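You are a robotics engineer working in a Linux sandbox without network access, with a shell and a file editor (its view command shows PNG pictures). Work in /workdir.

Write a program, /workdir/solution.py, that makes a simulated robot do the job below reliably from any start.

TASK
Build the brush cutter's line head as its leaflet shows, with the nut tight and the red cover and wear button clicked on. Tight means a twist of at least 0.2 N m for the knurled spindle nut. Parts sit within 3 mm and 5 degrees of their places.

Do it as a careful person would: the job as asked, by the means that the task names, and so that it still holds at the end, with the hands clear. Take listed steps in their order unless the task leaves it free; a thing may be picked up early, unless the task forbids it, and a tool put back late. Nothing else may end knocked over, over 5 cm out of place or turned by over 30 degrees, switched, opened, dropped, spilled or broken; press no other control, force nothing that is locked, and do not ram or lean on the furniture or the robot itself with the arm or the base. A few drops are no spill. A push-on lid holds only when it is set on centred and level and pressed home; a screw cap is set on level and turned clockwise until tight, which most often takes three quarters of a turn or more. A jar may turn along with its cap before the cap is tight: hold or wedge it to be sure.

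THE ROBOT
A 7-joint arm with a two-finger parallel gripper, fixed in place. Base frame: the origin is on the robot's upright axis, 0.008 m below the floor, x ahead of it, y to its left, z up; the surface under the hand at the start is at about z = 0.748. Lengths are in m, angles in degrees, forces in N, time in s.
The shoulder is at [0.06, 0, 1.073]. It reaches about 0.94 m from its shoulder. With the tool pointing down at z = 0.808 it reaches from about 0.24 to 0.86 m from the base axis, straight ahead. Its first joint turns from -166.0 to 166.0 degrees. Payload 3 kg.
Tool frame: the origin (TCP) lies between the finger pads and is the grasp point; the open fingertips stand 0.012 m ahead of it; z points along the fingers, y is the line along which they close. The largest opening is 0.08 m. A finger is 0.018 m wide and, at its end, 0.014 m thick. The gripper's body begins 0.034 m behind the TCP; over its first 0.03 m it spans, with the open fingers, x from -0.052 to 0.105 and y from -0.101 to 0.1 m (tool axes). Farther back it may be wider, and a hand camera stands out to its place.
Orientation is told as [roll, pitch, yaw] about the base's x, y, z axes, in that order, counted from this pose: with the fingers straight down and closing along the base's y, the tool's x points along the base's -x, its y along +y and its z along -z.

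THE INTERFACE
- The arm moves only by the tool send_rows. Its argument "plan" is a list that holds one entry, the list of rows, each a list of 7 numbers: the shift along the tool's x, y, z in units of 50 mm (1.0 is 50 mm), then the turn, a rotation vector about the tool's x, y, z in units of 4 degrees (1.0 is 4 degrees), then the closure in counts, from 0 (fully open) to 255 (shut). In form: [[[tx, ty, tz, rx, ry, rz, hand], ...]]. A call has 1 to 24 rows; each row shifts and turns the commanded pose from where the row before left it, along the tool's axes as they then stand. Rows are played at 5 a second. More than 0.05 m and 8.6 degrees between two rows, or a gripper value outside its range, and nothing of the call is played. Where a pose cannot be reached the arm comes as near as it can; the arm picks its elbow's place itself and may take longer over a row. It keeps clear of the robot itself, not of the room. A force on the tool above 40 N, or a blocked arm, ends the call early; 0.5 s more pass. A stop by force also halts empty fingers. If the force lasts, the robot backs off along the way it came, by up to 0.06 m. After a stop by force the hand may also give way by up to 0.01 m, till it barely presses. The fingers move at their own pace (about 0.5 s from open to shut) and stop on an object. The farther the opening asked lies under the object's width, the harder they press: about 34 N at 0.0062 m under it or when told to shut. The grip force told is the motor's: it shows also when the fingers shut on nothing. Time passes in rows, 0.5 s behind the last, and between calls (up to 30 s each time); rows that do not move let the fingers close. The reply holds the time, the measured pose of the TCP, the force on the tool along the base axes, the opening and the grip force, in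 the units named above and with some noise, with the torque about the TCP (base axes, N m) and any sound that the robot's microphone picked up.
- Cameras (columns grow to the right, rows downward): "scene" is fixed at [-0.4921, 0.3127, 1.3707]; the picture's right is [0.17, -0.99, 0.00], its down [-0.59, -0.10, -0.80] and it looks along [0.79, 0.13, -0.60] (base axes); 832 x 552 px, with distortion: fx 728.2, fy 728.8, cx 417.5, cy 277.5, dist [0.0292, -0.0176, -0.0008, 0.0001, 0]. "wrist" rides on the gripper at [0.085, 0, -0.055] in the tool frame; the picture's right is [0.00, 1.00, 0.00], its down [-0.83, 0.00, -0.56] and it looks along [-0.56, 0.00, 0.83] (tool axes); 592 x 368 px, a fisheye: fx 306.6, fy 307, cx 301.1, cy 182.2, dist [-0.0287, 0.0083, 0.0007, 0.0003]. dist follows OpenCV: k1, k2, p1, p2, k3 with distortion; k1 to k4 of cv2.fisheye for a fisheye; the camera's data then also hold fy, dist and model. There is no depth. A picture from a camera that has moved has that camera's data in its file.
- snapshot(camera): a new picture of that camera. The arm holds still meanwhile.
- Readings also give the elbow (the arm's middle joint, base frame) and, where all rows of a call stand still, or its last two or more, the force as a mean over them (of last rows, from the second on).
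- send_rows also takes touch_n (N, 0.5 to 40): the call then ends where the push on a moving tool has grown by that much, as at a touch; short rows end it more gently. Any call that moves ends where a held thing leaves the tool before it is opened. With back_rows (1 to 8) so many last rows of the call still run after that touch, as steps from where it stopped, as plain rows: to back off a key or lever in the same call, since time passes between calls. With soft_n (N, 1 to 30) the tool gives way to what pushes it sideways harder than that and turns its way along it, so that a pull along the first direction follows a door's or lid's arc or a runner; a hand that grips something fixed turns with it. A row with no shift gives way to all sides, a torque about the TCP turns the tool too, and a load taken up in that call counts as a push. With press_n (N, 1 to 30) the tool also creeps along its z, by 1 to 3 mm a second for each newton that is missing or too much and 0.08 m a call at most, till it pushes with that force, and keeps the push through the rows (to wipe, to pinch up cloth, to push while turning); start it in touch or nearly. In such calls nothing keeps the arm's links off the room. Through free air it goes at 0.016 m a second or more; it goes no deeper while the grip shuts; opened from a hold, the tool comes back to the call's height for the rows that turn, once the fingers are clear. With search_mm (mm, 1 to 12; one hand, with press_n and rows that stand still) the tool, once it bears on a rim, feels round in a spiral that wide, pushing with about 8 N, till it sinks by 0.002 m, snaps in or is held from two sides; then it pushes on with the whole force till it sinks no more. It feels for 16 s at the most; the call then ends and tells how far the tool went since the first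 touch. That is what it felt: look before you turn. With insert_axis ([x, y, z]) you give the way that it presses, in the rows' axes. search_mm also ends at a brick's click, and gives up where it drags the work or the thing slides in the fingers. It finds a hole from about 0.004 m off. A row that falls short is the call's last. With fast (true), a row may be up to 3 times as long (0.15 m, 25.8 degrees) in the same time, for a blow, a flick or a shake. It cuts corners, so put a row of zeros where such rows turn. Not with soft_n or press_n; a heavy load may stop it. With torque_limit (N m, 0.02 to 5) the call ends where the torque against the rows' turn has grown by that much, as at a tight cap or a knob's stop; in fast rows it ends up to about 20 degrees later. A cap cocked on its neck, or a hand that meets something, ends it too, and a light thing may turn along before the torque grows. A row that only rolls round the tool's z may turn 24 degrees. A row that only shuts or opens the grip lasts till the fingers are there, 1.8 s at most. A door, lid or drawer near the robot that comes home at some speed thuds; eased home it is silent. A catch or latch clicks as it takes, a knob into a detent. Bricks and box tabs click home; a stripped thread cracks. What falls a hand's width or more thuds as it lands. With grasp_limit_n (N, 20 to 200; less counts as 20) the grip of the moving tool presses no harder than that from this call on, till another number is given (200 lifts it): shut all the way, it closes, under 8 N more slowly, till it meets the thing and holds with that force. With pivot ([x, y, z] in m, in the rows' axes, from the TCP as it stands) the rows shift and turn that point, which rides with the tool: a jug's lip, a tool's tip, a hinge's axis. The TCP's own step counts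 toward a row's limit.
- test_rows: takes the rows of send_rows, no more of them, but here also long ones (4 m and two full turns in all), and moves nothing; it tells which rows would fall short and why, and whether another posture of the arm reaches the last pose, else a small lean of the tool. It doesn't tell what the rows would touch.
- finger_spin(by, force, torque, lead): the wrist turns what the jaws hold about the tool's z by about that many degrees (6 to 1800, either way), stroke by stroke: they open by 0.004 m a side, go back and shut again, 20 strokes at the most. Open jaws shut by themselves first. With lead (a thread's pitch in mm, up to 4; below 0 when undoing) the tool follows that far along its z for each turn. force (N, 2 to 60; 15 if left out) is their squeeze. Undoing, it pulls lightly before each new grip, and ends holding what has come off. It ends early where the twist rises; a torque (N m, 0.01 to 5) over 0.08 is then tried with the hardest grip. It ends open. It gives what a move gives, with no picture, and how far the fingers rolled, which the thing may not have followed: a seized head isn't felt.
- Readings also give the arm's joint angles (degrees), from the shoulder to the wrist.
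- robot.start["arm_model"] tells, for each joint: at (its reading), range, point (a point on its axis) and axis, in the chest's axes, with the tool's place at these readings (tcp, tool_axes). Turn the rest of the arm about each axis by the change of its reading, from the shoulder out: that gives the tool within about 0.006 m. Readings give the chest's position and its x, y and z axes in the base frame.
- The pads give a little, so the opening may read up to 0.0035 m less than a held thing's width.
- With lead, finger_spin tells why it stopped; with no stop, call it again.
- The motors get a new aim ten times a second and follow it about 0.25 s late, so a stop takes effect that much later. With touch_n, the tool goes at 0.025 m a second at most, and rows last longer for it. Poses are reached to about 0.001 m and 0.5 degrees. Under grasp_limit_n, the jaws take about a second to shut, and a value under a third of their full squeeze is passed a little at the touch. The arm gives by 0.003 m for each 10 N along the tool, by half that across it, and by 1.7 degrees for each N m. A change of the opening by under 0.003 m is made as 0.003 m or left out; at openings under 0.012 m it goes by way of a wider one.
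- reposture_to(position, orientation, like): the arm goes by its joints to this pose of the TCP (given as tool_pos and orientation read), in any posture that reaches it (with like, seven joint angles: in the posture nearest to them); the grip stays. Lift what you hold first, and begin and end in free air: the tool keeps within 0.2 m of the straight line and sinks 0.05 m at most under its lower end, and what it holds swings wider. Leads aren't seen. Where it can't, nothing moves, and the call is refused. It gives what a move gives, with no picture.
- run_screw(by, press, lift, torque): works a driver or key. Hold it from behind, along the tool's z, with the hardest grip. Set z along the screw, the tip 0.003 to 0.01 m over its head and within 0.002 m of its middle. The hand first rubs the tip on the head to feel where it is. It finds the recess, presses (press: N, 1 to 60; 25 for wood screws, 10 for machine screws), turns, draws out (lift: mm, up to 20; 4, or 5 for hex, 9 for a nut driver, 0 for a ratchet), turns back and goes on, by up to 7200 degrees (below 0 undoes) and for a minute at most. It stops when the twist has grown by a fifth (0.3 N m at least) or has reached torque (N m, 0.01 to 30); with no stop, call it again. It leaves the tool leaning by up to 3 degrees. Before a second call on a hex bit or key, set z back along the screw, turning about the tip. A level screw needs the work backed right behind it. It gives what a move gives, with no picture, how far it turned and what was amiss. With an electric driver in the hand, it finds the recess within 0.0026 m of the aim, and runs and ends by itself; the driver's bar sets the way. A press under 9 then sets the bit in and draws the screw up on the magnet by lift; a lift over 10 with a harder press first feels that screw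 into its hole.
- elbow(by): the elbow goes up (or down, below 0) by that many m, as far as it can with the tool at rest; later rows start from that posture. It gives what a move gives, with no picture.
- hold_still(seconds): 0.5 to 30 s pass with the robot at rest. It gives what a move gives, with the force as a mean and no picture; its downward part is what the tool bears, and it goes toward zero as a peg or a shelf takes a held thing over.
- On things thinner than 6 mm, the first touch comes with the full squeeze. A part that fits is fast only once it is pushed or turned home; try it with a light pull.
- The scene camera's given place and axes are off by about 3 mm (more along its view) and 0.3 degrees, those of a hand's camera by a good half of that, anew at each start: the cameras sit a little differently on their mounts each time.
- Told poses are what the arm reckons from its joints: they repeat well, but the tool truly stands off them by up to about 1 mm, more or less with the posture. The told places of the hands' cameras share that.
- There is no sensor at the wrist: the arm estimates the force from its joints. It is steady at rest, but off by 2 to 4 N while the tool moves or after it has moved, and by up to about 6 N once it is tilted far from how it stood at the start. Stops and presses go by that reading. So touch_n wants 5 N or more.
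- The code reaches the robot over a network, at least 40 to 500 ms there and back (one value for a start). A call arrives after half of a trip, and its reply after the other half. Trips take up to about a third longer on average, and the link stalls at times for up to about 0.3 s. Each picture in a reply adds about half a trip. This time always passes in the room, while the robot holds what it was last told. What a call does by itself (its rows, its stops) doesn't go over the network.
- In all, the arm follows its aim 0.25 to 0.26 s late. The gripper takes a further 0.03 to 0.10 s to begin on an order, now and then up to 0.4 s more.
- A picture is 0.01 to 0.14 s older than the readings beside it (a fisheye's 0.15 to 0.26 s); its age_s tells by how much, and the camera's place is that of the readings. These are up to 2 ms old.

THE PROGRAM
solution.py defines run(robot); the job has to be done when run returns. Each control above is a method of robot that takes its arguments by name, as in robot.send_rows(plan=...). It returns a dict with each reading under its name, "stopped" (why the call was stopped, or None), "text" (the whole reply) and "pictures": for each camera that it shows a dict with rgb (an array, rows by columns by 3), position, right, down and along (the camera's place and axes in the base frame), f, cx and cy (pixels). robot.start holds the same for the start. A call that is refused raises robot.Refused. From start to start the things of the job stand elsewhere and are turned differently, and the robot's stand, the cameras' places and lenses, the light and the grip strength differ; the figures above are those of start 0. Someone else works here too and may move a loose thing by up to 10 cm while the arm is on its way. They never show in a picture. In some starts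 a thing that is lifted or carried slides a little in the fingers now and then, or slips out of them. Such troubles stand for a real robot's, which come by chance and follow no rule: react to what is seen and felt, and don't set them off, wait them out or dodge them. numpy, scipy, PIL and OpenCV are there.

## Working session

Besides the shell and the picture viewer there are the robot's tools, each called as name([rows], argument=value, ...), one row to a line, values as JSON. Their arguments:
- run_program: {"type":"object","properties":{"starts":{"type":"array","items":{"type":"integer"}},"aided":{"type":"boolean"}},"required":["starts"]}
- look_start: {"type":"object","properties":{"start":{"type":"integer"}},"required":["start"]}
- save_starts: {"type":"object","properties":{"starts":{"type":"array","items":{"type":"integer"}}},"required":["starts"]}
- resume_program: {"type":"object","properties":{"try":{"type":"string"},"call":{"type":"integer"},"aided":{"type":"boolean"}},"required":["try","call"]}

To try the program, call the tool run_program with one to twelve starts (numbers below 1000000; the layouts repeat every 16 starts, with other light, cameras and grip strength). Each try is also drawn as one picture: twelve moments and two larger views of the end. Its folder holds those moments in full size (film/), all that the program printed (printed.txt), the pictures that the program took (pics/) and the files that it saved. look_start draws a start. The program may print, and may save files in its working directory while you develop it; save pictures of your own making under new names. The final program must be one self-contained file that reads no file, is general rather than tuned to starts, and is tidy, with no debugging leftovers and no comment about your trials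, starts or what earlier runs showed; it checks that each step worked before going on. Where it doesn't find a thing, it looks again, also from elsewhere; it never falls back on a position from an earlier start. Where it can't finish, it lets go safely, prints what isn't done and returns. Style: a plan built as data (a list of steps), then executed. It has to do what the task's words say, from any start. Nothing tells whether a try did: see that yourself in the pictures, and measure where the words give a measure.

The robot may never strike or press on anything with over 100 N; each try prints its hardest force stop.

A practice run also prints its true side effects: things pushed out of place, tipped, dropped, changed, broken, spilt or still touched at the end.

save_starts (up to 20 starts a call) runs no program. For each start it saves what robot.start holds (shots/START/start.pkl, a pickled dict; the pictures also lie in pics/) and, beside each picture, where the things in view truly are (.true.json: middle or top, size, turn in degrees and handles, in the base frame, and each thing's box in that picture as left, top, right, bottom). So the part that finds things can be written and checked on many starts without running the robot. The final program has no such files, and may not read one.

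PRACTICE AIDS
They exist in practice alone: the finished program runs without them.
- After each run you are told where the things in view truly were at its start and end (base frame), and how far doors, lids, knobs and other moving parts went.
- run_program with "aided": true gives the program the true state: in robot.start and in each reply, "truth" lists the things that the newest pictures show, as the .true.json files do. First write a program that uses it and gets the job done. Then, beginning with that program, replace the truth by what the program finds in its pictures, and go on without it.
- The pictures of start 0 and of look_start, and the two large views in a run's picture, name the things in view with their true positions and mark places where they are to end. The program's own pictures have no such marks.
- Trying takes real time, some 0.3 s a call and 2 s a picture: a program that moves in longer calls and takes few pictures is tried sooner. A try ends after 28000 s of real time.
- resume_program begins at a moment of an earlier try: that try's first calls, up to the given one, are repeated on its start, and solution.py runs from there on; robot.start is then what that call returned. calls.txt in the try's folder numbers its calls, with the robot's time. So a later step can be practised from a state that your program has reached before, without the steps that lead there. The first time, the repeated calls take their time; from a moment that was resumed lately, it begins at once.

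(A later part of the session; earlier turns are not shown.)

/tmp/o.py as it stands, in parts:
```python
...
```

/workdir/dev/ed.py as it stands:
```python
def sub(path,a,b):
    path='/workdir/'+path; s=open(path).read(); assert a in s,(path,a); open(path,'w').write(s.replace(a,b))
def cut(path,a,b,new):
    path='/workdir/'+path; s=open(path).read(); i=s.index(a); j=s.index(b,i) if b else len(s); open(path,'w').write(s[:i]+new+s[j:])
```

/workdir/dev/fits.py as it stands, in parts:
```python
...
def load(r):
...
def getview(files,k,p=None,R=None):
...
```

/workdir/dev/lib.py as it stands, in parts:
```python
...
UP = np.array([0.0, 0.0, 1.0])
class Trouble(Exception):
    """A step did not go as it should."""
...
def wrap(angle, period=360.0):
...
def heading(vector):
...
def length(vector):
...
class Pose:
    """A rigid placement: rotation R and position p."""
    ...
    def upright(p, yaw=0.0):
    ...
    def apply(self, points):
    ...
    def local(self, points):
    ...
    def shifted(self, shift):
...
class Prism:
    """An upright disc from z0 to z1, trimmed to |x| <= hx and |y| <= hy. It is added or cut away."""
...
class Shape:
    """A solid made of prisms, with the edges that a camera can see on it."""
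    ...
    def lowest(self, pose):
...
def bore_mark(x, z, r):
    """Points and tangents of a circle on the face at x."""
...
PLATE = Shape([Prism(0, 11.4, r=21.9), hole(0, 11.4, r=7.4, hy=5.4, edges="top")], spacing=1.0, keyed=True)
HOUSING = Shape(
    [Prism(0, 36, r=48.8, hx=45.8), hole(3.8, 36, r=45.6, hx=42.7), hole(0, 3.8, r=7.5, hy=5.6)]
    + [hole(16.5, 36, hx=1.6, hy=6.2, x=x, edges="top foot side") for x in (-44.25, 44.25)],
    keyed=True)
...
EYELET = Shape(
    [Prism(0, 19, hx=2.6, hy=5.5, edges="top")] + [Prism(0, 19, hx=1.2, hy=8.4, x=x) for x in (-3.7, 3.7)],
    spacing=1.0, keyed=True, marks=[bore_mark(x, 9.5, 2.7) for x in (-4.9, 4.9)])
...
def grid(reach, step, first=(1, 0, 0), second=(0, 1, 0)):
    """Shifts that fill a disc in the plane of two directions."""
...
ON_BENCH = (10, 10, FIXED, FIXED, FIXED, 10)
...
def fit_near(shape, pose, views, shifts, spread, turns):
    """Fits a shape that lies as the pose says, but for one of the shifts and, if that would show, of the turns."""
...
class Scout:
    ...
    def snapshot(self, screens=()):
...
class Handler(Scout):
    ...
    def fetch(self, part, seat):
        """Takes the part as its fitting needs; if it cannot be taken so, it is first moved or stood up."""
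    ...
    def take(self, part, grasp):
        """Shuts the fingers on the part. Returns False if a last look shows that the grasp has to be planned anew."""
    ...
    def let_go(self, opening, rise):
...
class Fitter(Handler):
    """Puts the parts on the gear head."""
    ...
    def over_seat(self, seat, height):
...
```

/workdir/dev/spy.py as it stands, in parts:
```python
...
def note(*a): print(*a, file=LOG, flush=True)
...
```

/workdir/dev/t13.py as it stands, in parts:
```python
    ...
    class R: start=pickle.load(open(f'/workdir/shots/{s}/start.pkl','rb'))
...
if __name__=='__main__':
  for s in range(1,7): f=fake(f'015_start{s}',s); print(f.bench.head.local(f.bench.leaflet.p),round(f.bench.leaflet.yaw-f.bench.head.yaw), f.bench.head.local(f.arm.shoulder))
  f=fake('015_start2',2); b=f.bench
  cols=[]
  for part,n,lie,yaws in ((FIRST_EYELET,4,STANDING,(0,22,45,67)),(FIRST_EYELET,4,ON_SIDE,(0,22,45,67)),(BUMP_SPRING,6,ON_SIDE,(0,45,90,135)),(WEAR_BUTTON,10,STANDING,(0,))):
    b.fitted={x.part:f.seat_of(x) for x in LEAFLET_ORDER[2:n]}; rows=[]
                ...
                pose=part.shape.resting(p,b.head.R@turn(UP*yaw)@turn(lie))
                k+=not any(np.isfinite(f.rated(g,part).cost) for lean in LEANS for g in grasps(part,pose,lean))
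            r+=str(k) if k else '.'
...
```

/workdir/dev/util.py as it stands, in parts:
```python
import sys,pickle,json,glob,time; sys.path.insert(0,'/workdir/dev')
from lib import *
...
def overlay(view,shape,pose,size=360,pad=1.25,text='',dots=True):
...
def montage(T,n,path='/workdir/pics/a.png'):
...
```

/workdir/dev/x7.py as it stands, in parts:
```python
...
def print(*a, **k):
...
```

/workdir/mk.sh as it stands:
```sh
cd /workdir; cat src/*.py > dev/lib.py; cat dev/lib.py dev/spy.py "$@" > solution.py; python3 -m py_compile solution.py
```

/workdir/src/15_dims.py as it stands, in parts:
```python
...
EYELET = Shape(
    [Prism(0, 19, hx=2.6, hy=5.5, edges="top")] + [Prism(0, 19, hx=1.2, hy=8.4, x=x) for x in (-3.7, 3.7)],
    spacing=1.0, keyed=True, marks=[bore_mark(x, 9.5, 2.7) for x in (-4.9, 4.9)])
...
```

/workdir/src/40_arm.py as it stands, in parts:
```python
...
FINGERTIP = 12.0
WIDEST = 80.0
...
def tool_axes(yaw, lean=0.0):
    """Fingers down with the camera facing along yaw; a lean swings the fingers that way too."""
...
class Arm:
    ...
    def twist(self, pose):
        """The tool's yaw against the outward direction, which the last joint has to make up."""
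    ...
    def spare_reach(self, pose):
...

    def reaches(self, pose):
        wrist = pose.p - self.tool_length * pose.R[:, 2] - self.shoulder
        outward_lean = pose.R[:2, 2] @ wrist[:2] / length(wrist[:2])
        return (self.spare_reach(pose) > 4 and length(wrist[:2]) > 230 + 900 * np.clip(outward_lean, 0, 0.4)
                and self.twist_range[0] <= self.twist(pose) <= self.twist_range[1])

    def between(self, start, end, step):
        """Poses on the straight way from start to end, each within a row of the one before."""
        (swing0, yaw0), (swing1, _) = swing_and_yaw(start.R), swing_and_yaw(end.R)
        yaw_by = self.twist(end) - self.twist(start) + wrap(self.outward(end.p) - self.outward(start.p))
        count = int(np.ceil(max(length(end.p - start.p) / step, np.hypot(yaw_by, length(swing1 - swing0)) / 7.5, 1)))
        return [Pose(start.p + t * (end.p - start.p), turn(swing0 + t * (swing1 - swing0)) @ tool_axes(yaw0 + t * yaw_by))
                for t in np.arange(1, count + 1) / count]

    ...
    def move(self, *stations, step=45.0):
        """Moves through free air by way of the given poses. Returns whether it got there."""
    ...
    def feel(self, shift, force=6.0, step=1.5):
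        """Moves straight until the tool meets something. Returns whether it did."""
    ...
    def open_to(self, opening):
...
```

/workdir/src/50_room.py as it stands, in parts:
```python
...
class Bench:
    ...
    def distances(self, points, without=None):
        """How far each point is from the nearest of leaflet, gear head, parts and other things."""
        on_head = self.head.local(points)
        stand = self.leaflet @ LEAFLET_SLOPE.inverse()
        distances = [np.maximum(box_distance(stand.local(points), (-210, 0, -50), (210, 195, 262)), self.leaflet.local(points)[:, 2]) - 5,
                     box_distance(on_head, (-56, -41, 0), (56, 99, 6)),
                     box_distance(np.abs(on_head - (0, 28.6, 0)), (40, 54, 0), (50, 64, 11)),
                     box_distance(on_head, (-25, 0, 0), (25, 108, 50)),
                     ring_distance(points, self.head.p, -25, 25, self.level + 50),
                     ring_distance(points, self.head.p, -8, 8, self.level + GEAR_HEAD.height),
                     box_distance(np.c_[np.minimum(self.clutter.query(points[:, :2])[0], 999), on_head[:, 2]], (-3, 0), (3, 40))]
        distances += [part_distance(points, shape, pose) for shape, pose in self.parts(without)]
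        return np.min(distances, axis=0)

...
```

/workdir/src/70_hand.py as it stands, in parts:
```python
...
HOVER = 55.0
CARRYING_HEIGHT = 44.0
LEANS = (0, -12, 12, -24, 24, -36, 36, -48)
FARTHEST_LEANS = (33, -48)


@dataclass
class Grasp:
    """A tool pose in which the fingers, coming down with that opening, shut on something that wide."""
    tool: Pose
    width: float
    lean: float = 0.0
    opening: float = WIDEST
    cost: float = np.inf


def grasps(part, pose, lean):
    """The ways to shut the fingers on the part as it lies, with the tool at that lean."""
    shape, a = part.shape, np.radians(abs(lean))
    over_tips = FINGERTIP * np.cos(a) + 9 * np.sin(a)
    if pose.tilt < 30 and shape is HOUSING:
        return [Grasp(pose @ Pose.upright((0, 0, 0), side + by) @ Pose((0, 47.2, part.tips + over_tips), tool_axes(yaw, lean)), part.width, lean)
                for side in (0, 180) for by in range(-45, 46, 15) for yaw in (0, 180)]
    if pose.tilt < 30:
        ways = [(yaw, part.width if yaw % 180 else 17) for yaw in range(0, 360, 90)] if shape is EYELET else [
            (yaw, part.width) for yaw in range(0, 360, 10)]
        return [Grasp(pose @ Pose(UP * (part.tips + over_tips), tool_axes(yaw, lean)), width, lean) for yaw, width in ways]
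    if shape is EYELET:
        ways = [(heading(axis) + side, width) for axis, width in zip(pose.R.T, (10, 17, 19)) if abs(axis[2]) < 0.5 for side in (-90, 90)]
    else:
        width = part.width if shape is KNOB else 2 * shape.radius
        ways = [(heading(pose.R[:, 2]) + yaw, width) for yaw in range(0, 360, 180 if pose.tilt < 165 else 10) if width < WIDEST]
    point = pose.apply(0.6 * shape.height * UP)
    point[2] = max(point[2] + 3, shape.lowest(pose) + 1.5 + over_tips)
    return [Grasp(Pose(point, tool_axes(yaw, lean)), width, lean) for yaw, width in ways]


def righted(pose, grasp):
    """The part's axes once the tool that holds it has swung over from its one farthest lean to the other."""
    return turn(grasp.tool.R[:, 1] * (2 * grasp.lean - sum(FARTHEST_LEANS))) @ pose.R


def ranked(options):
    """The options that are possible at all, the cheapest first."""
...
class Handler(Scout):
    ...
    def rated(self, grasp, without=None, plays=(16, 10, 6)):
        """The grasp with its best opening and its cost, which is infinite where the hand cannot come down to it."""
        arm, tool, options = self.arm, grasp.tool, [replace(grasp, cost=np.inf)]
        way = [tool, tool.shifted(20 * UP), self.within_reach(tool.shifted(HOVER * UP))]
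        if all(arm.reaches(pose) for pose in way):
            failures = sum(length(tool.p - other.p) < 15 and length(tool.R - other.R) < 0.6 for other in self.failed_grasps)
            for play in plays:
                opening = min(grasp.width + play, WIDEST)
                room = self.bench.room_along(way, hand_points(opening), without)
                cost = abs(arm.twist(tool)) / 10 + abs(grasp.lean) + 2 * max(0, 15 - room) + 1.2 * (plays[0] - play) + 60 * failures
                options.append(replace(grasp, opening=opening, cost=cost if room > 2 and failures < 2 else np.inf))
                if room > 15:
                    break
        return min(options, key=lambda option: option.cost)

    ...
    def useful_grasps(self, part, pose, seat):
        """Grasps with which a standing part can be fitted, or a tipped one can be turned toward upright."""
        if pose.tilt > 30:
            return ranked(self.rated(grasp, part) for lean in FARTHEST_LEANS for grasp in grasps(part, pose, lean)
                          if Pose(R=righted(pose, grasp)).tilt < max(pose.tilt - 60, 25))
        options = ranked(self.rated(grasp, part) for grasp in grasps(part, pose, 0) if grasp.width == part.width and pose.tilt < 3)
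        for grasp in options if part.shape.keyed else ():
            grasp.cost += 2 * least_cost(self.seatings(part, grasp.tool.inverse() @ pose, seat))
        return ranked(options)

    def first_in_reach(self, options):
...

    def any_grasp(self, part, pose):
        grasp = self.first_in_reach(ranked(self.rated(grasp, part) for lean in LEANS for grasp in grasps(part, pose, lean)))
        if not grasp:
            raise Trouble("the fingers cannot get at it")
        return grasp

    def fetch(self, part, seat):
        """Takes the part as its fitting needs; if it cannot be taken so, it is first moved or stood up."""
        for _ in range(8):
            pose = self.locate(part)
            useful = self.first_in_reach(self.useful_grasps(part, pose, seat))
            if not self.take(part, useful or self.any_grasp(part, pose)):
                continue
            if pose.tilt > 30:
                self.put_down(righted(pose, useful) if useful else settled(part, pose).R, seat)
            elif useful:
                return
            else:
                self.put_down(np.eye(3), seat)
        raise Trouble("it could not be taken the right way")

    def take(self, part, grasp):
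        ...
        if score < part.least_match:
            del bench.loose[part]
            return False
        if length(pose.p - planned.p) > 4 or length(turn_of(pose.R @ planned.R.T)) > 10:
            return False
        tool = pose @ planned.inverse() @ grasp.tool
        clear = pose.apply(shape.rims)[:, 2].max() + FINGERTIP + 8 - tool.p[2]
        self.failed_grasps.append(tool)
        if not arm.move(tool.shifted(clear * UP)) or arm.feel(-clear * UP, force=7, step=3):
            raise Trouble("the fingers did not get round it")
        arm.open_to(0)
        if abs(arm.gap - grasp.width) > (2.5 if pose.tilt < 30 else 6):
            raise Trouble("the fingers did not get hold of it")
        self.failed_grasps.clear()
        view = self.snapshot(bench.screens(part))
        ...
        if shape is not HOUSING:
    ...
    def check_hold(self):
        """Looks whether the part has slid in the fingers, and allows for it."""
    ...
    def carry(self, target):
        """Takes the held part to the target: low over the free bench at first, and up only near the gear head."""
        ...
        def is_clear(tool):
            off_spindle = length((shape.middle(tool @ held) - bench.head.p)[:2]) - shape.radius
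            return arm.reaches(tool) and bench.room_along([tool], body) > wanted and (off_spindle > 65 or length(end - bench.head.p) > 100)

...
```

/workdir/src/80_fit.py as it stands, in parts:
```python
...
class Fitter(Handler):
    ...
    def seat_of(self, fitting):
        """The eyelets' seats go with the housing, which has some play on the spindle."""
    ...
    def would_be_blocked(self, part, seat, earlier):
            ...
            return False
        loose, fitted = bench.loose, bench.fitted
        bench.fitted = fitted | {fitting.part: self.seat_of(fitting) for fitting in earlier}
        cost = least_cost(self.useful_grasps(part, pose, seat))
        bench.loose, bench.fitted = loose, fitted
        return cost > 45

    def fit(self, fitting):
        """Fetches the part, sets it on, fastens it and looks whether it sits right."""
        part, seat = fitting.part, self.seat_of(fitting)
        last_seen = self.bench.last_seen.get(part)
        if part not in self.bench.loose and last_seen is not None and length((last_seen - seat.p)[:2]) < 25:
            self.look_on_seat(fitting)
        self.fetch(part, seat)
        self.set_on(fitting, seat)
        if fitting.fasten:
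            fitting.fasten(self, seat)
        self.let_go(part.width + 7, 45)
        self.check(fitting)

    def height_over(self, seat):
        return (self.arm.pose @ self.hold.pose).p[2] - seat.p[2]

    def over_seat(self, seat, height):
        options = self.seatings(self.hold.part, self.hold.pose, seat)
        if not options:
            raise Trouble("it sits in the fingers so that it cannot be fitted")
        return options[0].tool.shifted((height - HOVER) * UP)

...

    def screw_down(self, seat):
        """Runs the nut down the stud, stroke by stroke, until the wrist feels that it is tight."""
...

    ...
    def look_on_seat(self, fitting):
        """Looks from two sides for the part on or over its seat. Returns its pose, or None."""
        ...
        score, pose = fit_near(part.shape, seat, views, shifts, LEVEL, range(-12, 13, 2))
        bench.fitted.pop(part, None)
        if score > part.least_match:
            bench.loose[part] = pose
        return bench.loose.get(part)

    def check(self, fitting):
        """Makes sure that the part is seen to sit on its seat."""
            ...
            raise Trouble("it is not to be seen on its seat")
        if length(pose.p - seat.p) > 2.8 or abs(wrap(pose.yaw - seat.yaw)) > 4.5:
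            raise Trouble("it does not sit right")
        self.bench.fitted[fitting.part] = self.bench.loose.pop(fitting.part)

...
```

View /workdir/pics/a.png

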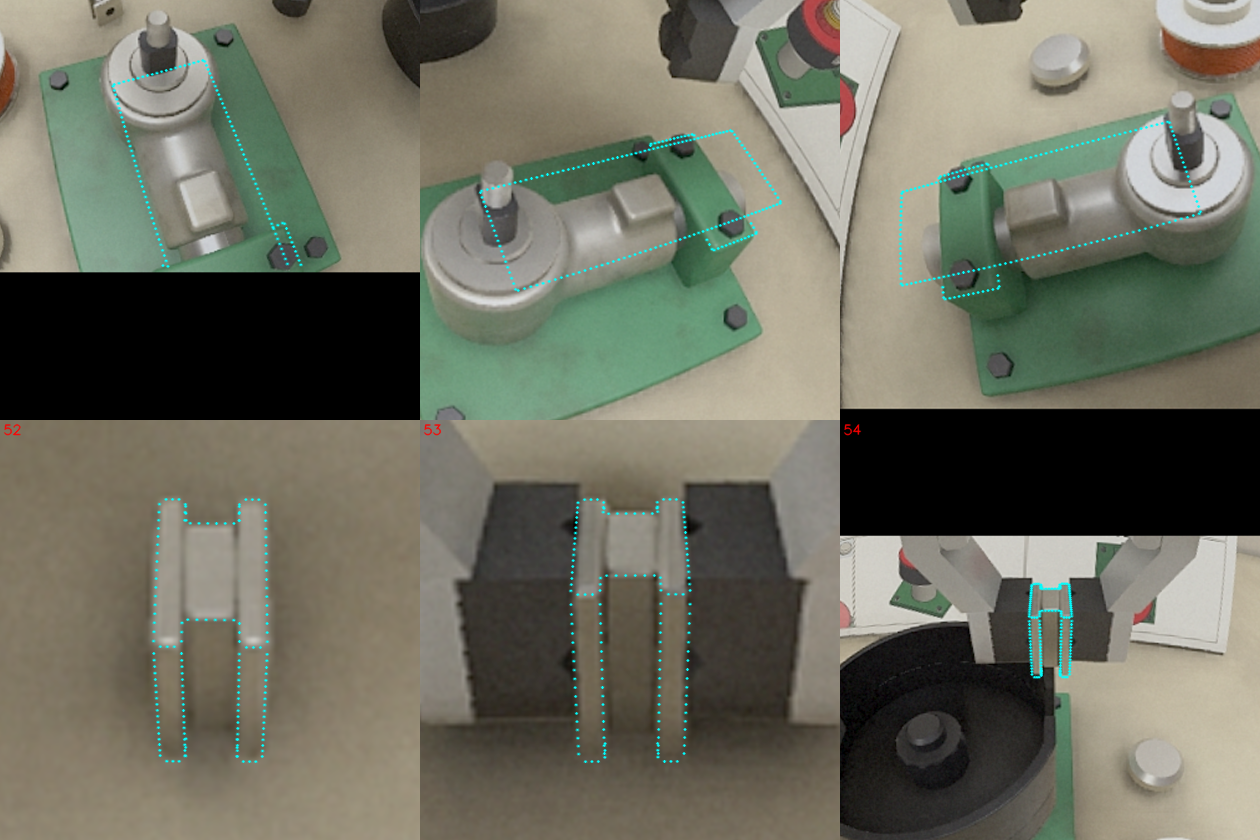

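```bash
cd /workdir/dev && cat > /tmp/e4.py <<'EOF'
import sys; sys.path.insert(0,'/workdir/dev')
from ed import *
cut('src/40_arm.py','    def reaches','    def between','''    def strain(self, pose):
        """By how many degrees the tool leans outward farther than the wrist bends without the elbow's help."""
        out = (pose.p - self.shoulder)[:2]
        return max(np.degrees(np.arcsin(pose.R[:2, 2] @ out / length(out))) - (length(out) - 270) / 8, 0)

    def reaches(self, pose, strain=0.0):
        return (self.spare_reach(pose) > 4 and self.strain(pose) <= strain
                and self.twist_range[0] <= self.twist(pose) <= self.twist_range[1])

''')
sub('src/50_room.py','(25, 108, 50)','(25, 102, 47)')
sub('src/70_hand.py','CARRYING_HEIGHT = 44.0\n','CARRYING_HEIGHT = 44.0\nMOST_STRAIN = 12.0\n')
cut('src/70_hand.py','@dataclass\nclass Grasp','def righted','''@dataclass
class Grasp:
    """A tool pose in which the fingers, coming down with that opening, shut on something that wide.

    `askew` is the angle by which the pads miss being parallel to the faces that they meet.
    """
    tool: Pose
    width: float
    lean: float = 0.0
    askew: float = 0.0
    opening: float = WIDEST
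    cost: float = np.inf


def grasps(part, pose, lean, rise=0.0):
    """The ways to shut the fingers on the part as it lies, with the tool at that lean and that much higher than usual."""
    shape, a = part.shape, np.radians(abs(lean))
    over_tips = FINGERTIP * np.cos(a) + 9 * np.sin(a) + rise
    if pose.tilt < 30 and shape is HOUSING:
        return [Grasp(pose @ Pose.upright((0, 0, 0), side + by) @ Pose((0, 47.2, part.tips + over_tips), tool_axes(yaw, lean)), part.width, lean)
                for side in (0, 180) for by in range(-45, 46, 15) for yaw in (0, 180)]
    if pose.tilt < 30:
        frame, corners = pose @ Pose(UP * (part.tips + over_tips)), shape is EYELET
    else:
        point = pose.apply(17.5 * UP)
        point[2] = max(point[2] + 3, shape.lowest(pose) + 1.5 + over_tips)
        frame, corners = Pose.upright(point, heading(pose.R[:, 2])), pose.tilt < 165
    outline, options = frame.local(pose.apply(shape.rims)), []
    for yaw in range(0, 360, 10):
        axes = tool_axes(yaw, lean)
        width = np.ptp(outline @ axes[:, 1]) if corners or pose.tilt >= 30 else part.width
        options.append(Grasp(frame @ Pose(R=axes), width, lean, corners * abs(wrap(yaw, 90))))
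    return options


''')
sub('src/70_hand.py','if all(arm.reaches(pose) for pose in way):','if all(arm.reaches(pose, MOST_STRAIN) for pose in way):')
sub('src/70_hand.py','''            for play in plays:
''','''            effort = abs(arm.twist(tool)) / 10 + 3 * arm.strain(tool) + abs(grasp.lean) + 2 * grasp.askew + 60 * failures
            for play in plays:
''')
sub('src/70_hand.py','cost = abs(arm.twist(tool)) / 10 + abs(grasp.lean) + 2 * max(0, 15 - room) + 1.2 * (plays[0] - play) + 60 * failures','cost = effort + 2 * max(0, 15 - room) + 8 * max(0, 5 - room) + 1.2 * (plays[0] - play)')
sub('src/70_hand.py','''                if room > 15:
                    break''','''                if room > 15 or room < -4:
                    break''')
sub('src/70_hand.py','''                          if Pose(R=righted(pose, grasp)).tilt < max(pose.tilt - 60, 25))''','''                          if not grasp.askew and Pose(R=righted(pose, grasp)).tilt < max(pose.tilt - 60, 25))''')
sub('src/70_hand.py','''grasps(part, pose, 0) if grasp.width == part.width and pose.tilt < 3)''','''grasps(part, pose, 0) if abs(grasp.width - part.width) < 1 and pose.tilt < 3)''')
cut('src/70_hand.py','    def any_grasp','    def fetch','''    def any_grasp(self, part, pose):
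        for rise in (0, 4):
            grasp = self.first_in_reach(ranked(self.rated(grasp, part) for lean in LEANS for grasp in grasps(part, pose, lean, rise)))
            if grasp:
                return grasp
        raise Trouble("the fingers cannot get at it")

''')
sub('src/70_hand.py','''        if not arm.move(tool.shifted(clear * UP)) or arm.feel(-clear * UP, force=7, step=3):
            raise Trouble("the fingers did not get round it")
        arm.open_to(0)
        if abs(arm.gap - grasp.width) > (2.5 if pose.tilt < 30 else 6):''','''        if arm.move(tool.shifted(clear * UP)):
            arm.feel(-clear * UP, force=8, step=3)
        if length(arm.pose.p - tool.p) > 2.5:
            raise Trouble("the fingers did not get round it")
        arm.open_to(0)
        if abs(arm.gap - grasp.width) > (2.5 if pose.tilt < 30 and not grasp.askew else 11) or arm.gap < 2:''')
sub('src/70_hand.py','return arm.reaches(tool) and bench','return arm.reaches(tool, MOST_STRAIN) and bench')
sub('dev/t13.py',"k+=not any(np.isfinite(f.rated(g,part).cost) for lean in LEANS for g in grasps(part,pose,lean))","k+=not any(np.isfinite(f.rated(g,part).cost) for rise in (4,0) for lean in LEANS[::-1] for g in grasps(part,pose,lean,rise))")
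sub('dev/t13.py',"(0,22,45,67)","(0,45)")
sub('dev/t13.py',"(0,45,90,135)","(0,90)")
sub('dev/t13.py',"  for s in range(1,7): f=","  for s in (): f=")
EOF
python3 /tmp/e4.py; cd ..; cat > dev/x9.py <<'EOF'
_set_on = Fitter.set_on
def set_on(self, fitting, seat):
    if fitting.aside:
        arm = self.arm; lead = fitting.entry - fitting.height
        self.carry(self.over_seat(seat, lead + 18)); self.check_hold()
        top = self.over_seat(seat, lead + 1.5); arm.move(top); self.snapshot()
        for dx in (-1.5, -.75, 0, .75, 1.5):
            for dy in np.arange(-1.8, 1.9, .3):
                arm.move(top.shifted(seat.R @ (dx, dy, 0)))
                arm.feel(-5 * UP, force=5, step=1)
                p = seat.local((arm.pose @ self.hold.pose).p)
                note('PECK', fitting.part.name[0], dx, round(dy, 1), *p.round(2), *arm.force)
                arm.move(Pose([*arm.aim.p[:2], top.p[2]], arm.aim.R))
    _set_on(self, fitting, seat)
Fitter.set_on = set_on
_plan = build_plan
def build_plan(): return _plan()[:-5]
EOF
sh mk.sh dev/x7.py dev/x9.py; cd dev; (python3 t13.py > /tmp/t13.txt 2>&1 &)
```

```text
(no output)
```

run_program(starts=[1,3,4], aided=true)

```text
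start 1: the program ran to its end; ended at 1291 s after 919 calls; force stops 0; side effects: none; picture: runs/018_start1/film.png
truly, at the start (base frame, m): grass cup middle [0.359, 0.21, 0.749], turned 140.0 degrees; drive plate middle [0.312, 0.525, 0.749], turned 10.0 degrees; spool housing middle [0.448, 0.439, 0.761], turned -27.0 degrees; line eyelet middle [0.38, 0.509, 0.752], turned -26.0 degrees; line eyelet middle [0.474, 0.187, 0.752], turned -139.0 degrees; bump spring middle [0.548, 0.022, 0.753], turned 152.0 degrees; wound line spool middle [0.599, 0.132, 0.762], turned -33.0 degrees; bump knob middle [0.688, 0.033, 0.757], turned 11.0 degrees; knurled spindle nut middle [0.254, 0.298, 0.754], turned 54.0 degrees; spool cover middle [0.775, 0.141, 0.753], turned -144.0 degrees; wear button middle [0.553, 0.407, 0.75], turned -36.0 degrees; line head leaflet middle [0.682, 0.486, 0.875], turned -40.0 degrees
truly, at the end (base frame, m): spool housing middle [0.497, 0.278, 0.826], turned -41.0 degrees; line eyelet middle [0.53, 0.249, 0.833], turned -42.0 degrees; line eyelet middle [0.464, 0.307, 0.833], turned -41.0 degrees; bump spring middle [0.548, 0.022, 0.753], turned 152.0 degrees; wound line spool middle [0.599, 0.132, 0.762], turned -33.0 degrees; bump knob middle [0.688, 0.033, 0.757], turned 11.0 degrees; knurled spindle nut middle [0.497, 0.278, 0.822], turned 2.0 degrees; spool cover middle [0.775, 0.141, 0.753], turned -144.0 degrees; wear button middle [0.553, 0.407, 0.75], turned -36.0 degrees; line head leaflet middle [0.682, 0.486, 0.875], turned -40.0 degrees; base gasket middle [0.723, -0.084, 0.758], turned -42.0 degrees; cylinder head middle [0.82, 0.003, 0.757], turned -42.0 degrees
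Trying to fit the second eyelet: it does not go down on its seat.
The line head is built.

start 3: the program ran to its end; ended at 1257 s after 927 calls; force stops 0; side effects: none; picture: runs/018_start3/film.png
truly, at the start (base frame, m): grass cup middle [0.448, 0.401, 0.742], turned 44.0 degrees; drive plate middle [0.387, 0.232, 0.742], turned 156.0 degrees; spool housing middle [0.278, 0.398, 0.754], turned -118.0 degrees; line eyelet middle [0.639, 0.415, 0.746], turned -159.0 degrees; line eyelet middle [0.482, 0.707, 0.746], turned 128.0 degrees; bump spring middle [0.645, 0.325, 0.747], turned -160.0 degrees; wound line spool middle [0.485, 0.261, 0.755], turned -108.0 degrees; bump knob middle [0.571, 0.105, 0.75], turned -52.0 degrees; knurled spindle nut middle [0.409, 0.577, 0.747], turned -12.0 degrees; spool cover middle [0.77, 0.16, 0.746], turned -34.0 degrees; wear button middle [0.658, 0.255, 0.744], turned 159.0 degrees; base gasket middle [0.747, -0.015, 0.752], turned -41.0 degrees
truly, at the end (base frame, m): spool housing middle [0.516, 0.344, 0.819], turned 141.0 degrees; line eyelet middle [0.481, 0.373, 0.827], turned 141.0 degrees; line eyelet middle [0.55, 0.317, 0.827], turned 140.0 degrees; bump spring middle [0.645, 0.325, 0.747], turned -160.0 degrees; wound line spool middle [0.5, 0.174, 0.755], turned -108.0 degrees; bump knob middle [0.571, 0.105, 0.75], turned -52.0 degrees; knurled spindle nut middle [0.515, 0.344, 0.816], turned -34.0 degrees; spool cover middle [0.77, 0.16, 0.746], turned -34.0 degrees; wear button middle [0.658, 0.255, 0.744], turned 159.0 degrees; line head leaflet middle [0.743, 0.503, 0.869], turned -44.0 degrees; cylinder head middle [0.843, 0.074, 0.75], turned -41.0 degrees;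 base gasket middle [0.747, -0.015, 0.752], turned -41.0 degrees
Trying to fit the second eyelet: it does not sit right.
The line head is built.

start 4: the program ran to its end; ended at 988 s after 689 calls; force stops 0; side effects: none; picture: runs/018_start4/film.png
truly, at the start (base frame, m): grass cup middle [0.487, 0.174, 0.75], turned -179.0 degrees; drive plate middle [0.279, 0.356, 0.749], turned -85.0 degrees; spool housing middle [0.412, 0.446, 0.761], turned -104.0 degrees; line eyelet middle [0.527, 0.474, 0.753], turned -59.0 degrees; line eyelet middle [0.471, 0.551, 0.753], turned 159.0 degrees; bump spring middle [0.426, 0.293, 0.754], turned 97.0 degrees; wound line spool middle [0.613, 0.164, 0.763], turned 66.0 degrees; bump knob middle [0.737, 0.279, 0.757], turned -157.0 degrees; knurled spindle nut middle [0.437, 0.602, 0.755], turned 138.0 degrees; spool cover middle [0.83, 0.17, 0.754], turned -158.0 degrees; wear button middle [0.505, 0.273, 0.751], turned 122.0 degrees
truly, at the end (base frame, m): spool housing middle [0.564, 0.315, 0.827], turned 139.0 degrees; line eyelet middle [0.531, 0.344, 0.834], turned -41.0 degrees; line eyelet middle [0.597, 0.286, 0.834], turned 139.0 degrees; bump spring middle [0.426, 0.293, 0.754], turned 97.0 degrees; wound line spool middle [0.613, 0.164, 0.763], turned 66.0 degrees; bump knob middle [0.737, 0.279, 0.757], turned -157.0 degrees; knurled spindle nut middle [0.564, 0.314, 0.823], turned 104.0 degrees; spool cover middle [0.83, 0.17, 0.754], turned -158.0 degrees; wear button middle [0.506, 0.154, 0.751], turned 102.0 degrees; line head leaflet middle [0.784, 0.479, 0.876], turned -42.0 degrees; cylinder head middle [0.896, 0.049, 0.757], turned -40.0 degrees; base gasket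 middle [0.801, -0.041, 0.759], turned -40.0 degrees
Trying to fit the spool housing: it slipped out of the fingers.
The line head is built.
```

```bash
cd /workdir && cat /tmp/t13.txt; cat > /tmp/p.py <<'EOF'
import glob,cv2,numpy as np
T=[]
for r in sorted(glob.glob('/workdir/runs/018*')):
    row=[]
    for e in 'fs':
        im=np.full((300,300,3),255,np.uint8)
        for k in range(-2,3): cv2.line(im,(150+60*k,0),(150+60*k,300),(200,200,200)); cv2.line(im,(0,150+60*k),(300,150+60*k),(200,200,200))
        for l in open(r+'/log.txt'):
            if l.startswith('PECK '+e):
                v=list(map(float,l.split()[2:])); c=(0,160,0) if v[4]<18 else (0,160,255) if v[4]<19.3 else (0,0,255)
                cv2.circle(im,(int(150+60*v[2]),int(150-60*v[3])),4,c,-1); cv2.line(im,(int(150+60*v[2]),int(150-60*v[3])),(int(150+60*v[0]),int(150-60*v[1])),(150,150,150))
        cv2.putText(im,r[-6:]+e,(2,12),0,.45,(0,0,0)); row.append(im)
    T.append(np.vstack(row))
cv2.imwrite('/workdir/pics/a.png',np.hstack(T))
EOF
python3 /tmp/p.py
```

```text
 150   ###########   ###########   ###########   ###########
 135   .......2222   ...11122222   ..111122222   ......#####
 120   ......12222   ......12222   ....1112222   .....111111
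 105   .....######   ...12######   ...11######   ....#######
  90   ....2######   ..122######   ...22######   ....#######
  75   .....######   ....2######   ....2######   ....#######
  60   .....######   ....2######   ....1######   ....#######
  45   .....######   ....2######   ....1######   ....#######
  30   .....######   ....2######   ....1######   ....#######
  15   .....######   ....2######   ....2######   ....#######
   0   .....######   ....2######   ....1######   ....#######
 -15   .....######   ....2######   ....1######   ....#######
 -30   .....######   .....######   .....######   ....#######
 -45   .....######   .....######   .....######   ....#######
 -60   ..........1   .......1122   .......1122   ........###
 -75   ...........   ...........   ...........   ...........
 -90   ...........   ...........   ...........   ...........
```

View /workdir/pics/a.png

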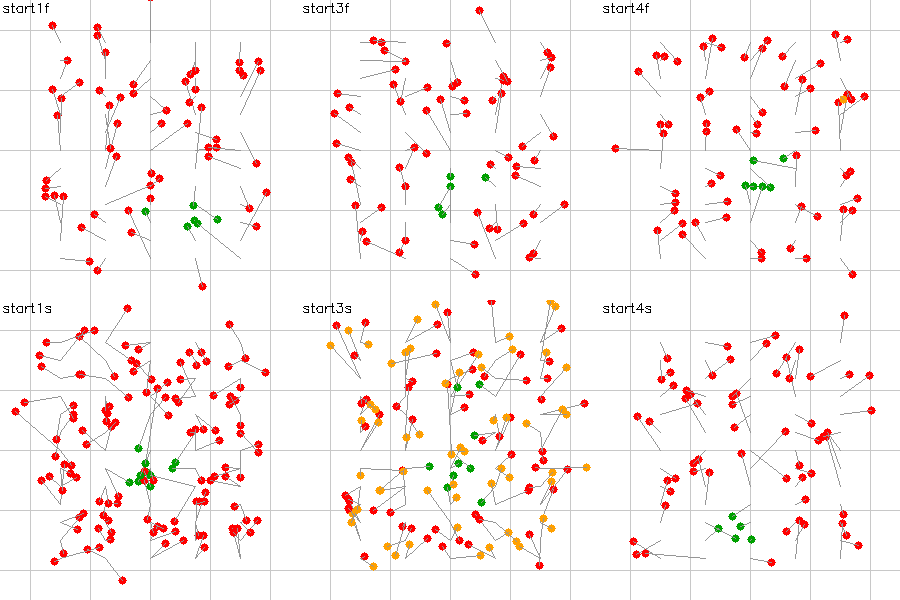

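```bash
cd /workdir && cat > /tmp/b.py <<'EOF'
import glob,re,sys,numpy as np,collections
np.set_printoptions(precision=2,suppress=True,linewidth=170)
D=collections.defaultdict(list)
num=lambda s:[float(x) for x in re.findall(r'-?\d+\.?\d*',s)]
for r in sorted(glob.glob('/workdir/runs/'+sys.argv[1])):
    for l in open(r+'/log.txt'):
        if l.startswith('TAKE'): cur=l[5:].split(' [')[0].split()[-1]
        if l.startswith('  bias'): b=l
        if l.startswith('  slip') and 'None' not in l+b: D[cur,'hold'].append(num(b)[1:5]+num(b)[8:11]+num(l)[8:11])
        if l.startswith('INSPECT') and 'array' in l: v=num(l); D[l.split()[2],'insp'].append(v[:1]+v[1:4]+v[5:8])
for k,v in sorted(D.items(),key=lambda x:x[0][::-1]): v=np.array(v); print(k,len(v),np.median(v,0),'sd',v.std(0))
EOF
python3 /tmp/b.py '01[458]*'; python3 /tmp/o.py '018*' eyelet | cut -c1-200; grep INSPECT runs/018_start3/log.txt | tail -3
```

```text
('button', 'hold') 3 [ 1.   -0.29  0.02  0.03 -0.3   0.   -0.2   0.   -0.2  -0.1 ] sd [0.04 0.34 0.17 0.29 0.24 0.9  0.16 0.19 0.52 0.08]
('cover', 'hold') 4 [ 0.78 -0.1   0.07 -0.45  0.35  0.35 -0.75  0.15  0.35 -0.25] sd [0.02 0.09 0.1  0.21 0.27 0.54 0.31 0.44 0.53 0.08]
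('cup', 'hold') 12 [ 0.69  0.14  0.06 -0.21 -0.35  0.55 -0.6  -0.45  0.45 -0.35] sd [0.04 0.36 0.28 0.34 0.39 0.5  0.31 0.26 0.51 0.81]
('eyelet', 'hold') 28 [ 0.66 -0.2   0.2   0.08 -0.5   0.4   0.   -0.8   0.25 -0.35] sd [0.07 0.31 0.41 0.52 0.78 0.52 0.49 0.54 0.51 0.84]
('housing', 'hold') 9 [ 0.71 -0.21 -0.18  0.25  0.1   0.   -0.5   0.1   0.2   0.2 ] sd [0.12 0.27 0.44 0.22 0.7  1.   0.31 0.72 0.78 0.27]
('knob', 'hold') 4 [ 0.66 -0.53  0.08  0.14 -0.45  0.35  0.25 -0.5   0.2  -0.05] sd [0.02 0.08 0.15 0.31 0.65 0.46 0.47 0.69 0.61 0.37]
('nut', 'hold') 9 [ 0.68 -0.48 -0.04  0.17  0.2   0.4  -1.1   0.3   0.4  -0.8 ] sd [0.07 0.26 0.4  0.24 0.36 0.63 0.31 0.33 0.63 1.1 ]
('plate', 'hold') 12 [ 0.98 -0.27  0.2  -0.07  0.2   0.25 -0.7   0.    0.6  -0.45] sd [0.03 0.32 0.29 0.26 0.73 0.57 0.31 0.49 0.51 0.43]
('spool', 'hold') 4 [ 0.69 -0.49 -0.01 -0.63 -0.8   0.35 -0.85 -0.55  0.15 -0.65] sd [0.02 0.11 0.03 0.46 0.11 0.76 0.31 0.54 0.29 0.18]
('spring', 'hold') 4 [ 0.48 -0.46  0.37  0.29  0.    0.4  -0.55 -0.1   0.55 -0.6 ] sd [0.02 0.07 0.15 0.26 0.33 0.49 0.15 0.04 0.75 0.13]
('button', 'insp') 2 [ 0.81  0.03  0.42  0.11 -0.45  1.25  0.1 ] sd [0.02 0.14 0.19 0.12 0.15 0.05 0.1 ]
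('cover', 'insp') 2 [ 0.89  0.04 -0.09 -0.41 -0.85  0.15  0.8 ] sd [0.01 0.02 0.29 0.01 0.45 0.25 0.1 ]
('cup', 'insp') 9 [ 0.73  0.12 -0.04 -0.44 -0.4  -0.1   0.7 ] sd [0.03 0.33 0.4  0.42 0.62 0.69 0.32]
('eyelet', 'insp') 12 [ 0.68 -0.21  0.23 -0.11 -0.4   0.55  0.5 ] sd [ 0.15  0.28  0.44  2.34  8.33  0.84 22.35]
('housing', 'insp') 12 [ 0.81 -0.04 -0.22 -0.28 -0.7  -0.15  1.  ] sd [0.04 0.33 0.41 0.2  0.88 0.72 0.32]
('knob', 'insp') 2 [ 0.74  0.4   0.54  0.52 -0.1   0.9  -0.4 ] sd [0.02 0.01 0.03 0.34 0.2  0.4  0.1 ]
('nut', 'insp') 6 [ 0.71 -0.01 -0.27 -0.11 -0.35 -0.25  0.2 ] sd [0.03 0.2  0.32 0.31 0.25 0.39 0.19]
('plate', 'insp') 12 [ 0.93  0.12 -0.31  0.46 -0.1  -0.15  0.3 ] sd [0.04 0.36 0.26 0.33 0.43 0.49 0.3 ]
('spool', 'insp') 2 [ 0.8   0.27  0.29  0.01 -0.45  0.5  -0.15] sd [0.02 0.15 0.25 0.18 0.15 0.8  0.15]
('spring', 'insp') 2 [ 0.73 -0.11 -0.56  0.95 -0.5  -0.2   1.5 ] sd [0.02 0.23 0.13 0.08 0.1  0.1  0.1 ]
018_start1
   fir tw-44 b0.19 19.5 [-0.11 0.38] -0.5 [ 0.25 -0.09] => [-0.35 0.07 -0.73] -0.1 
   sec tw6 b0.01 20.0 [0.34 0.46] 19.9 [-0.47 10.81] 19.7 [-1.18 12.11] 
   sec tw7 b0.08 -0.6 [ 0.43 -0.48] => [-0.17 1.09 -0.95] -2.0
018_start3
   fir tw17 b-0.13 20.0 [0.49 0.52] 0.2 [-0.1 -0.52] => [-0.18 0.32 -1.07] -1.7 
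   sec tw-10 b0.25 20.6 [0.26 0.74] 0.4 [-0.36 -0.57] => [0.07 0.66 -0.95] 4.6 
   sec tw22 b-1.5 19.0 [-0.18 0.07] -1.2 [-0.21 1.13] => [-0.18 1.02 -0.89] -1.8
018_start4
   fir tw-15 b0.9 -0.5 [-0.41 0.21] => [-0.14 0.06 0.3 ] -0.1 
   sec tw17 b-0.07 19.8 [-0.54 0.36] -0.3 [-0.17 -0.85] => [-0.36 -0.02 0.02] -1.8
INSPECT first eyelet 0.68 [-0.18  0.32 -1.07] -1.7 true (array([-0.4, -0. ,  1. ]), 0)
INSPECT second eyelet 0.57 [ 0.07  0.66 -0.95] 4.6 true (array([-0. ,  0.9,  1. ]), 0)
INSPECT second eyelet 0.58 [-0.18  1.02 -0.89] -1.8 true (array([-0. ,  0.9,  1. ]), 0)
```

```bash
cd /workdir/dev && cat > t14.py <<'EOF'
from fits import *
obs=[]
for r in sorted(glob.glob('/workdir/runs/01[458]*')):
    files,F,TR=load(r.split('/')[-1])
    for f in F:
        if f['shape']=='EYELET' and f['who']=='fit_near' and len(f['views'])==1 and f['score']>.4: obs.append((Pose(f['p'],f['R']),getview(files,*f['views'][0])))
print(len(obs))
for z0,h,hb,hy,by in ((0,19,19,8.4,5.5),(0,18.4,18.4,8.4,5.5),(0,19,18.2,8.4,5.5),(0,18.6,18,8.4,5.5),(0,18.6,18.6,8.1,5.5),(0,18.4,18.4,8.7,5.8),(0,19,18.5,8.4,5.9),(0,19,19,8.4,5.9),(-.7,18.3,18.3,8.4,5.5)):
    S=Shape([Prism(z0, hb, hx=2.6, hy=by, edges="top")] + [Prism(z0, h, hx=1.2, hy=hy, x=x) for x in (-3.7, 3.7)],spacing=1.0, keyed=True, marks=[bore_mark(x, 9.5, 2.7) for x in (-4.9, 4.9)])
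    o=[]
    for p,v in obs:
        sc,q=fit_near(S,p,[v],grid(1.5,.3),ON_BENCH,(0,)); d=(v.pose.p-p.p)*(1,1,0); o.append((sc,(q.p-p.p)@d/length(d)))
    print(z0,h,hb,hy,by,np.mean(o,0).round(3).tolist(),np.std(o,0))
EOF
python3 t14.py
```

```text
29
0 19 19 8.4 5.5 [0.635, 0.058] [0.08 0.28]
0 18.4 18.4 8.4 5.5 [0.66, -0.397] [0.08 0.29]
0 19 18.2 8.4 5.5 [0.585, -0.367] [0.07 0.35]
0 18.6 18 8.4 5.5 [0.603, -0.49] [0.07 0.34]
0 18.6 18.6 8.1 5.5 [0.655, -0.206] [0.08 0.29]
0 18.4 18.4 8.7 5.8 [0.645, -0.57] [0.07 0.31]
0 19 18.5 8.4 5.9 [0.55, -0.059] [0.07 0.33]
0 19 19 8.4 5.9 [0.629, -0.043] [0.08 0.31]
-0.7 18.3 18.3 8.4 5.5 [0.635, -0.479] [0.08 0.31]
```

```bash
cd /workdir/dev && cat > t14.py <<'EOF'
from fits import *
T=[]
for r in sorted(glob.glob('/workdir/runs/01[3458]*')):
    files,F,TR=load(r.split('/')[-1])
    h=Pose(R=[f for f in F if f['shape']=='GEAR_HEAD'][-1]['R']).yaw; out=[]
    for f in F:
        if f['shape']=='PLATE' and f['who']=='fit_near' and f['score']>.4:
            t=[x for x in TR[f['views'][-1][0]] if x['name']=='drive plate'][0]
            out.append('%d: err %.1f'%(len(f['views']),wrap(Pose(R=f['R']).yaw-t['yaw'],180)))
            if len(T)<12: T.append(overlay(getview(files,*f['views'][-1]),PLATE,Pose(f['p'],f['R']),size=260,pad=.6))
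    print(r[-10:],'final true %.1f'%wrap(t['yaw']-h,180),*out)
montage(T,6)
EOF
python3 t14.py
```

```text
013_start0 final true -1.4 1: err -0.6 2: err 0.1
013_start1 final true 3.4 1: err -0.1 2: err -0.7
014_start0 final true -0.4 1: err -0.3 2: err 0.1
014_start4 final true 0.2 1: err -0.7 2: err -1.8
014_start5 final true 0.1 1: err 1.4 2: err -0.5
015_start1 final true 0.4 1: err -0.0 2: err -2.1
015_start2 final true -0.4 1: err 0.2 2: err 3.7
015_start3 final true -0.2 1: err 2.4 1: err 0.5 1: err 1.0 2: err -2.4
015_start4 final true 1.2 1: err 0.6 2: err 0.5
015_start5 final true -0.9 1: err 1.0 2: err 1.1
015_start6 final true 0.9 1: err -1.1 2: err 5.0 2: err 1.3 2: err 0.7 2: err -0.7
018_start1 final true 0.4 1: err -0.4 2: err -2.2
018_start3 final true 0.8 1: err -0.8 2: err -0.2
018_start4 final true -1.9 1: err -0.1 2: err 2.3
```

View /workdir/pics/a.png

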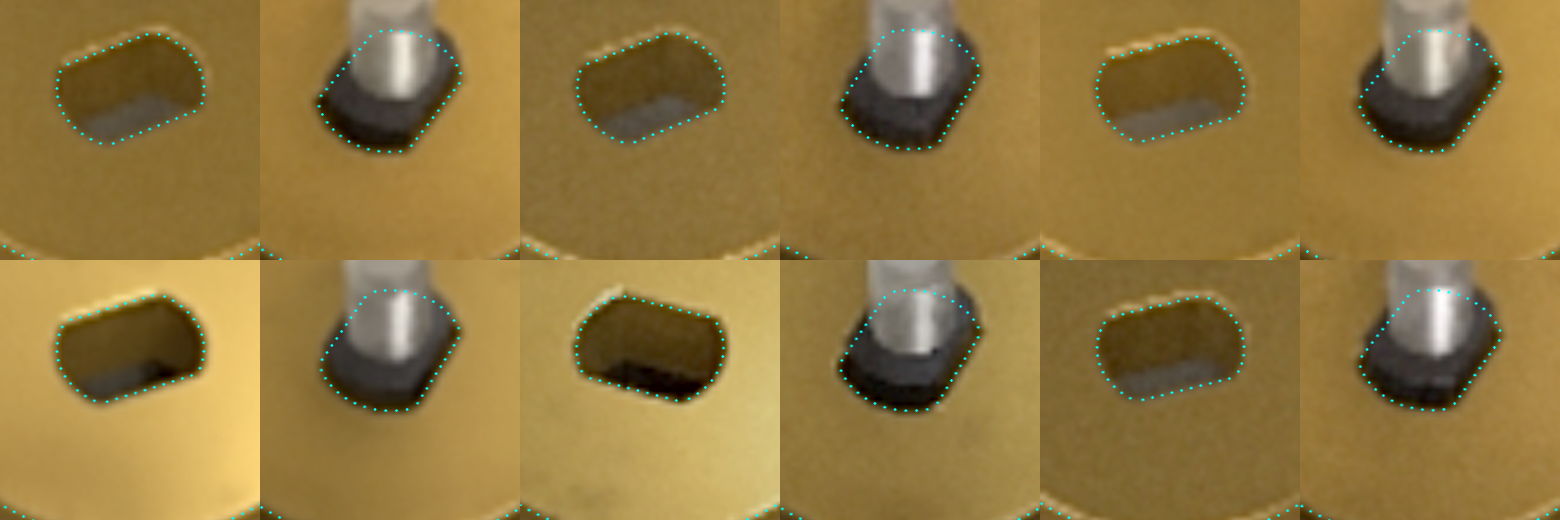

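```bash
cd /workdir/dev && cat > /tmp/e5.py <<'EOF'
import sys; sys.path.insert(0,'/workdir/dev')
from ed import *
sub('src/15_dims.py','Prism(0, 19, hx','Prism(0, 18.4, hx')
cut('src/80_fit.py','    def fit(self','    def height_over','''    def fit(self, fitting):
        """Brings the part to its seat, unless a mishap has left it there; then fastens it and looks whether it sits right."""
        part, seat = fitting.part, self.seat_of(fitting)
        if not self.is_left_on_seat(fitting, seat):
            self.fetch(part, seat)
            self.set_on(fitting, seat)
        elif fitting.fasten:
            grasp = min(grasps(part, self.bench.loose[part], 0), key=lambda grasp: abs(self.arm.twist(grasp.tool)))
            if not self.take(part, replace(grasp, opening=part.width + 8)):
                raise Trouble("it has moved")
        if fitting.fasten:
            fitting.fasten(self, seat)
        self.let_go(part.width + 7, 45)
        self.check(fitting)

    def is_left_on_seat(self, fitting, seat):
        last_seen = self.bench.last_seen.get(fitting.part)
        pose = last_seen is not None and length((last_seen - seat.p)[:2]) < 25 and self.look_on_seat(fitting)
        return pose and length((pose.p - seat.p)[:2]) < 2.5 and pose.p[2] - seat.p[2] < (fitting.slack if fitting.fasten else 2.5)

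''')
cut('src/80_fit.py','    def set_on','    def screw_down','''    def set_on(self, fitting, seat):
        """Lowers the held part on its seat. While it lands on a rim, it is dabbed on at the likeliest place that is left."""
        arm, lead = self.arm, fitting.entry - fitting.height
        self.carry(self.over_seat(seat, lead + 14))
        self.check_hold()
        seated, places = self.over_seat(seat, 0), grid(3, 0.15)
        chances, height = (2 + (places ** 2).sum(axis=1)) ** -3.0, lead + 2.5
        arm.clicked = False
        for _ in range(45):
            place = places[chances.argmax()]
            arm.move(seated.shifted(place + (height + 1.5) * UP))
            arm.feel(-(height + 5.5) * UP)
            height = self.height_over(seat)
            if height < fitting.slack:
                return
            for tried, certainty in (((arm.pose @ self.hold.pose).p - seat.p, 0.9), (place, 0.5)):
                chances *= 1 - certainty * np.exp(-((places - tried)[:, :2] ** 2).sum(axis=1) / 0.25)
        raise Trouble("it does not go down on its seat")

''')
cut('src/80_fit.py','        if length(pose.p - seat.p) > 2.8','            raise Trouble("it does not sit','''        rims = fitting.part.shape.rims
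        if np.linalg.norm(pose.apply(rims) - seat.apply(rims), axis=1).mean() > 2.9:
''')
sub('src/80_fit.py','''        bench.fitted.pop(part, None)
''','''        bench.fitted.pop(part, None)
        bench.loose.pop(part, None)
''')
sub('src/80_fit.py','''        loose, fitted = bench.loose, bench.fitted
''','''        fitted = bench.fitted
''')
sub('src/80_fit.py','bench.loose, bench.fitted = loose, fitted','bench.fitted = fitted')
EOF
python3 /tmp/e5.py; cd ..; sh mk.sh dev/x7.py; cat > dev/sum.py <<'EOF'
# one-line summaries of runs
import glob,re,sys
for r in sorted(glob.glob('/workdir/runs/'+sys.argv[1]+'*'),key=lambda r:int(r.split('start')[1])):
    out=[];n=0;prev=''
    for l in open(r+'/log.txt'):
        w=l.split()
        if l.startswith('TAKE'):
            if n>1: out.append('p%d'%n)
            n=0; m=re.search(r'tilt (\d+) lean (-?\d+)',l); out.append(l[5:].split(' [')[0].split()[-1][:3]+('/t'+m[1] if m[1]!='0' else '')+('/l'+m[2] if m[2]!='0' else ''))
        if l.startswith('  over'): n+=1
        if l.startswith('INSPECT'):
            if n>1: out.append('p%d'%n)
            n=0
        if l.startswith('  slip'):
            z=float(re.findall(r'-?\d+\.?\d*',l)[4])
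            if abs(z)>1.2: out.append('slid%.1f'%z)
        if l.startswith('  twist'): out.append('T'+w[1])
        if l.startswith('DROP'): out.append('DROP'+re.sub(' +',' ',l[l.index('['):].strip()))
        if l.startswith('  UNKNOWN'): out.append('U:'+l[10:].split(' [')[0].split()[-1][:3]+re.sub(' +',' ',l[l.index('['):].strip()))
        if l.startswith('SEARCH'): out.append('S')
        if l.startswith('SAY Try') or l.startswith('SAY Put'): out.append('!'+l.split(': ')[1][:22].strip()+'!')
        if 'passed its limit' in l: out.append('FORCE'+w[0])
        if l.startswith('Traceback'): out.append('CRASH')
    print(r.split('start')[1]+':',*out)
EOF
```

```text
(no output)
```

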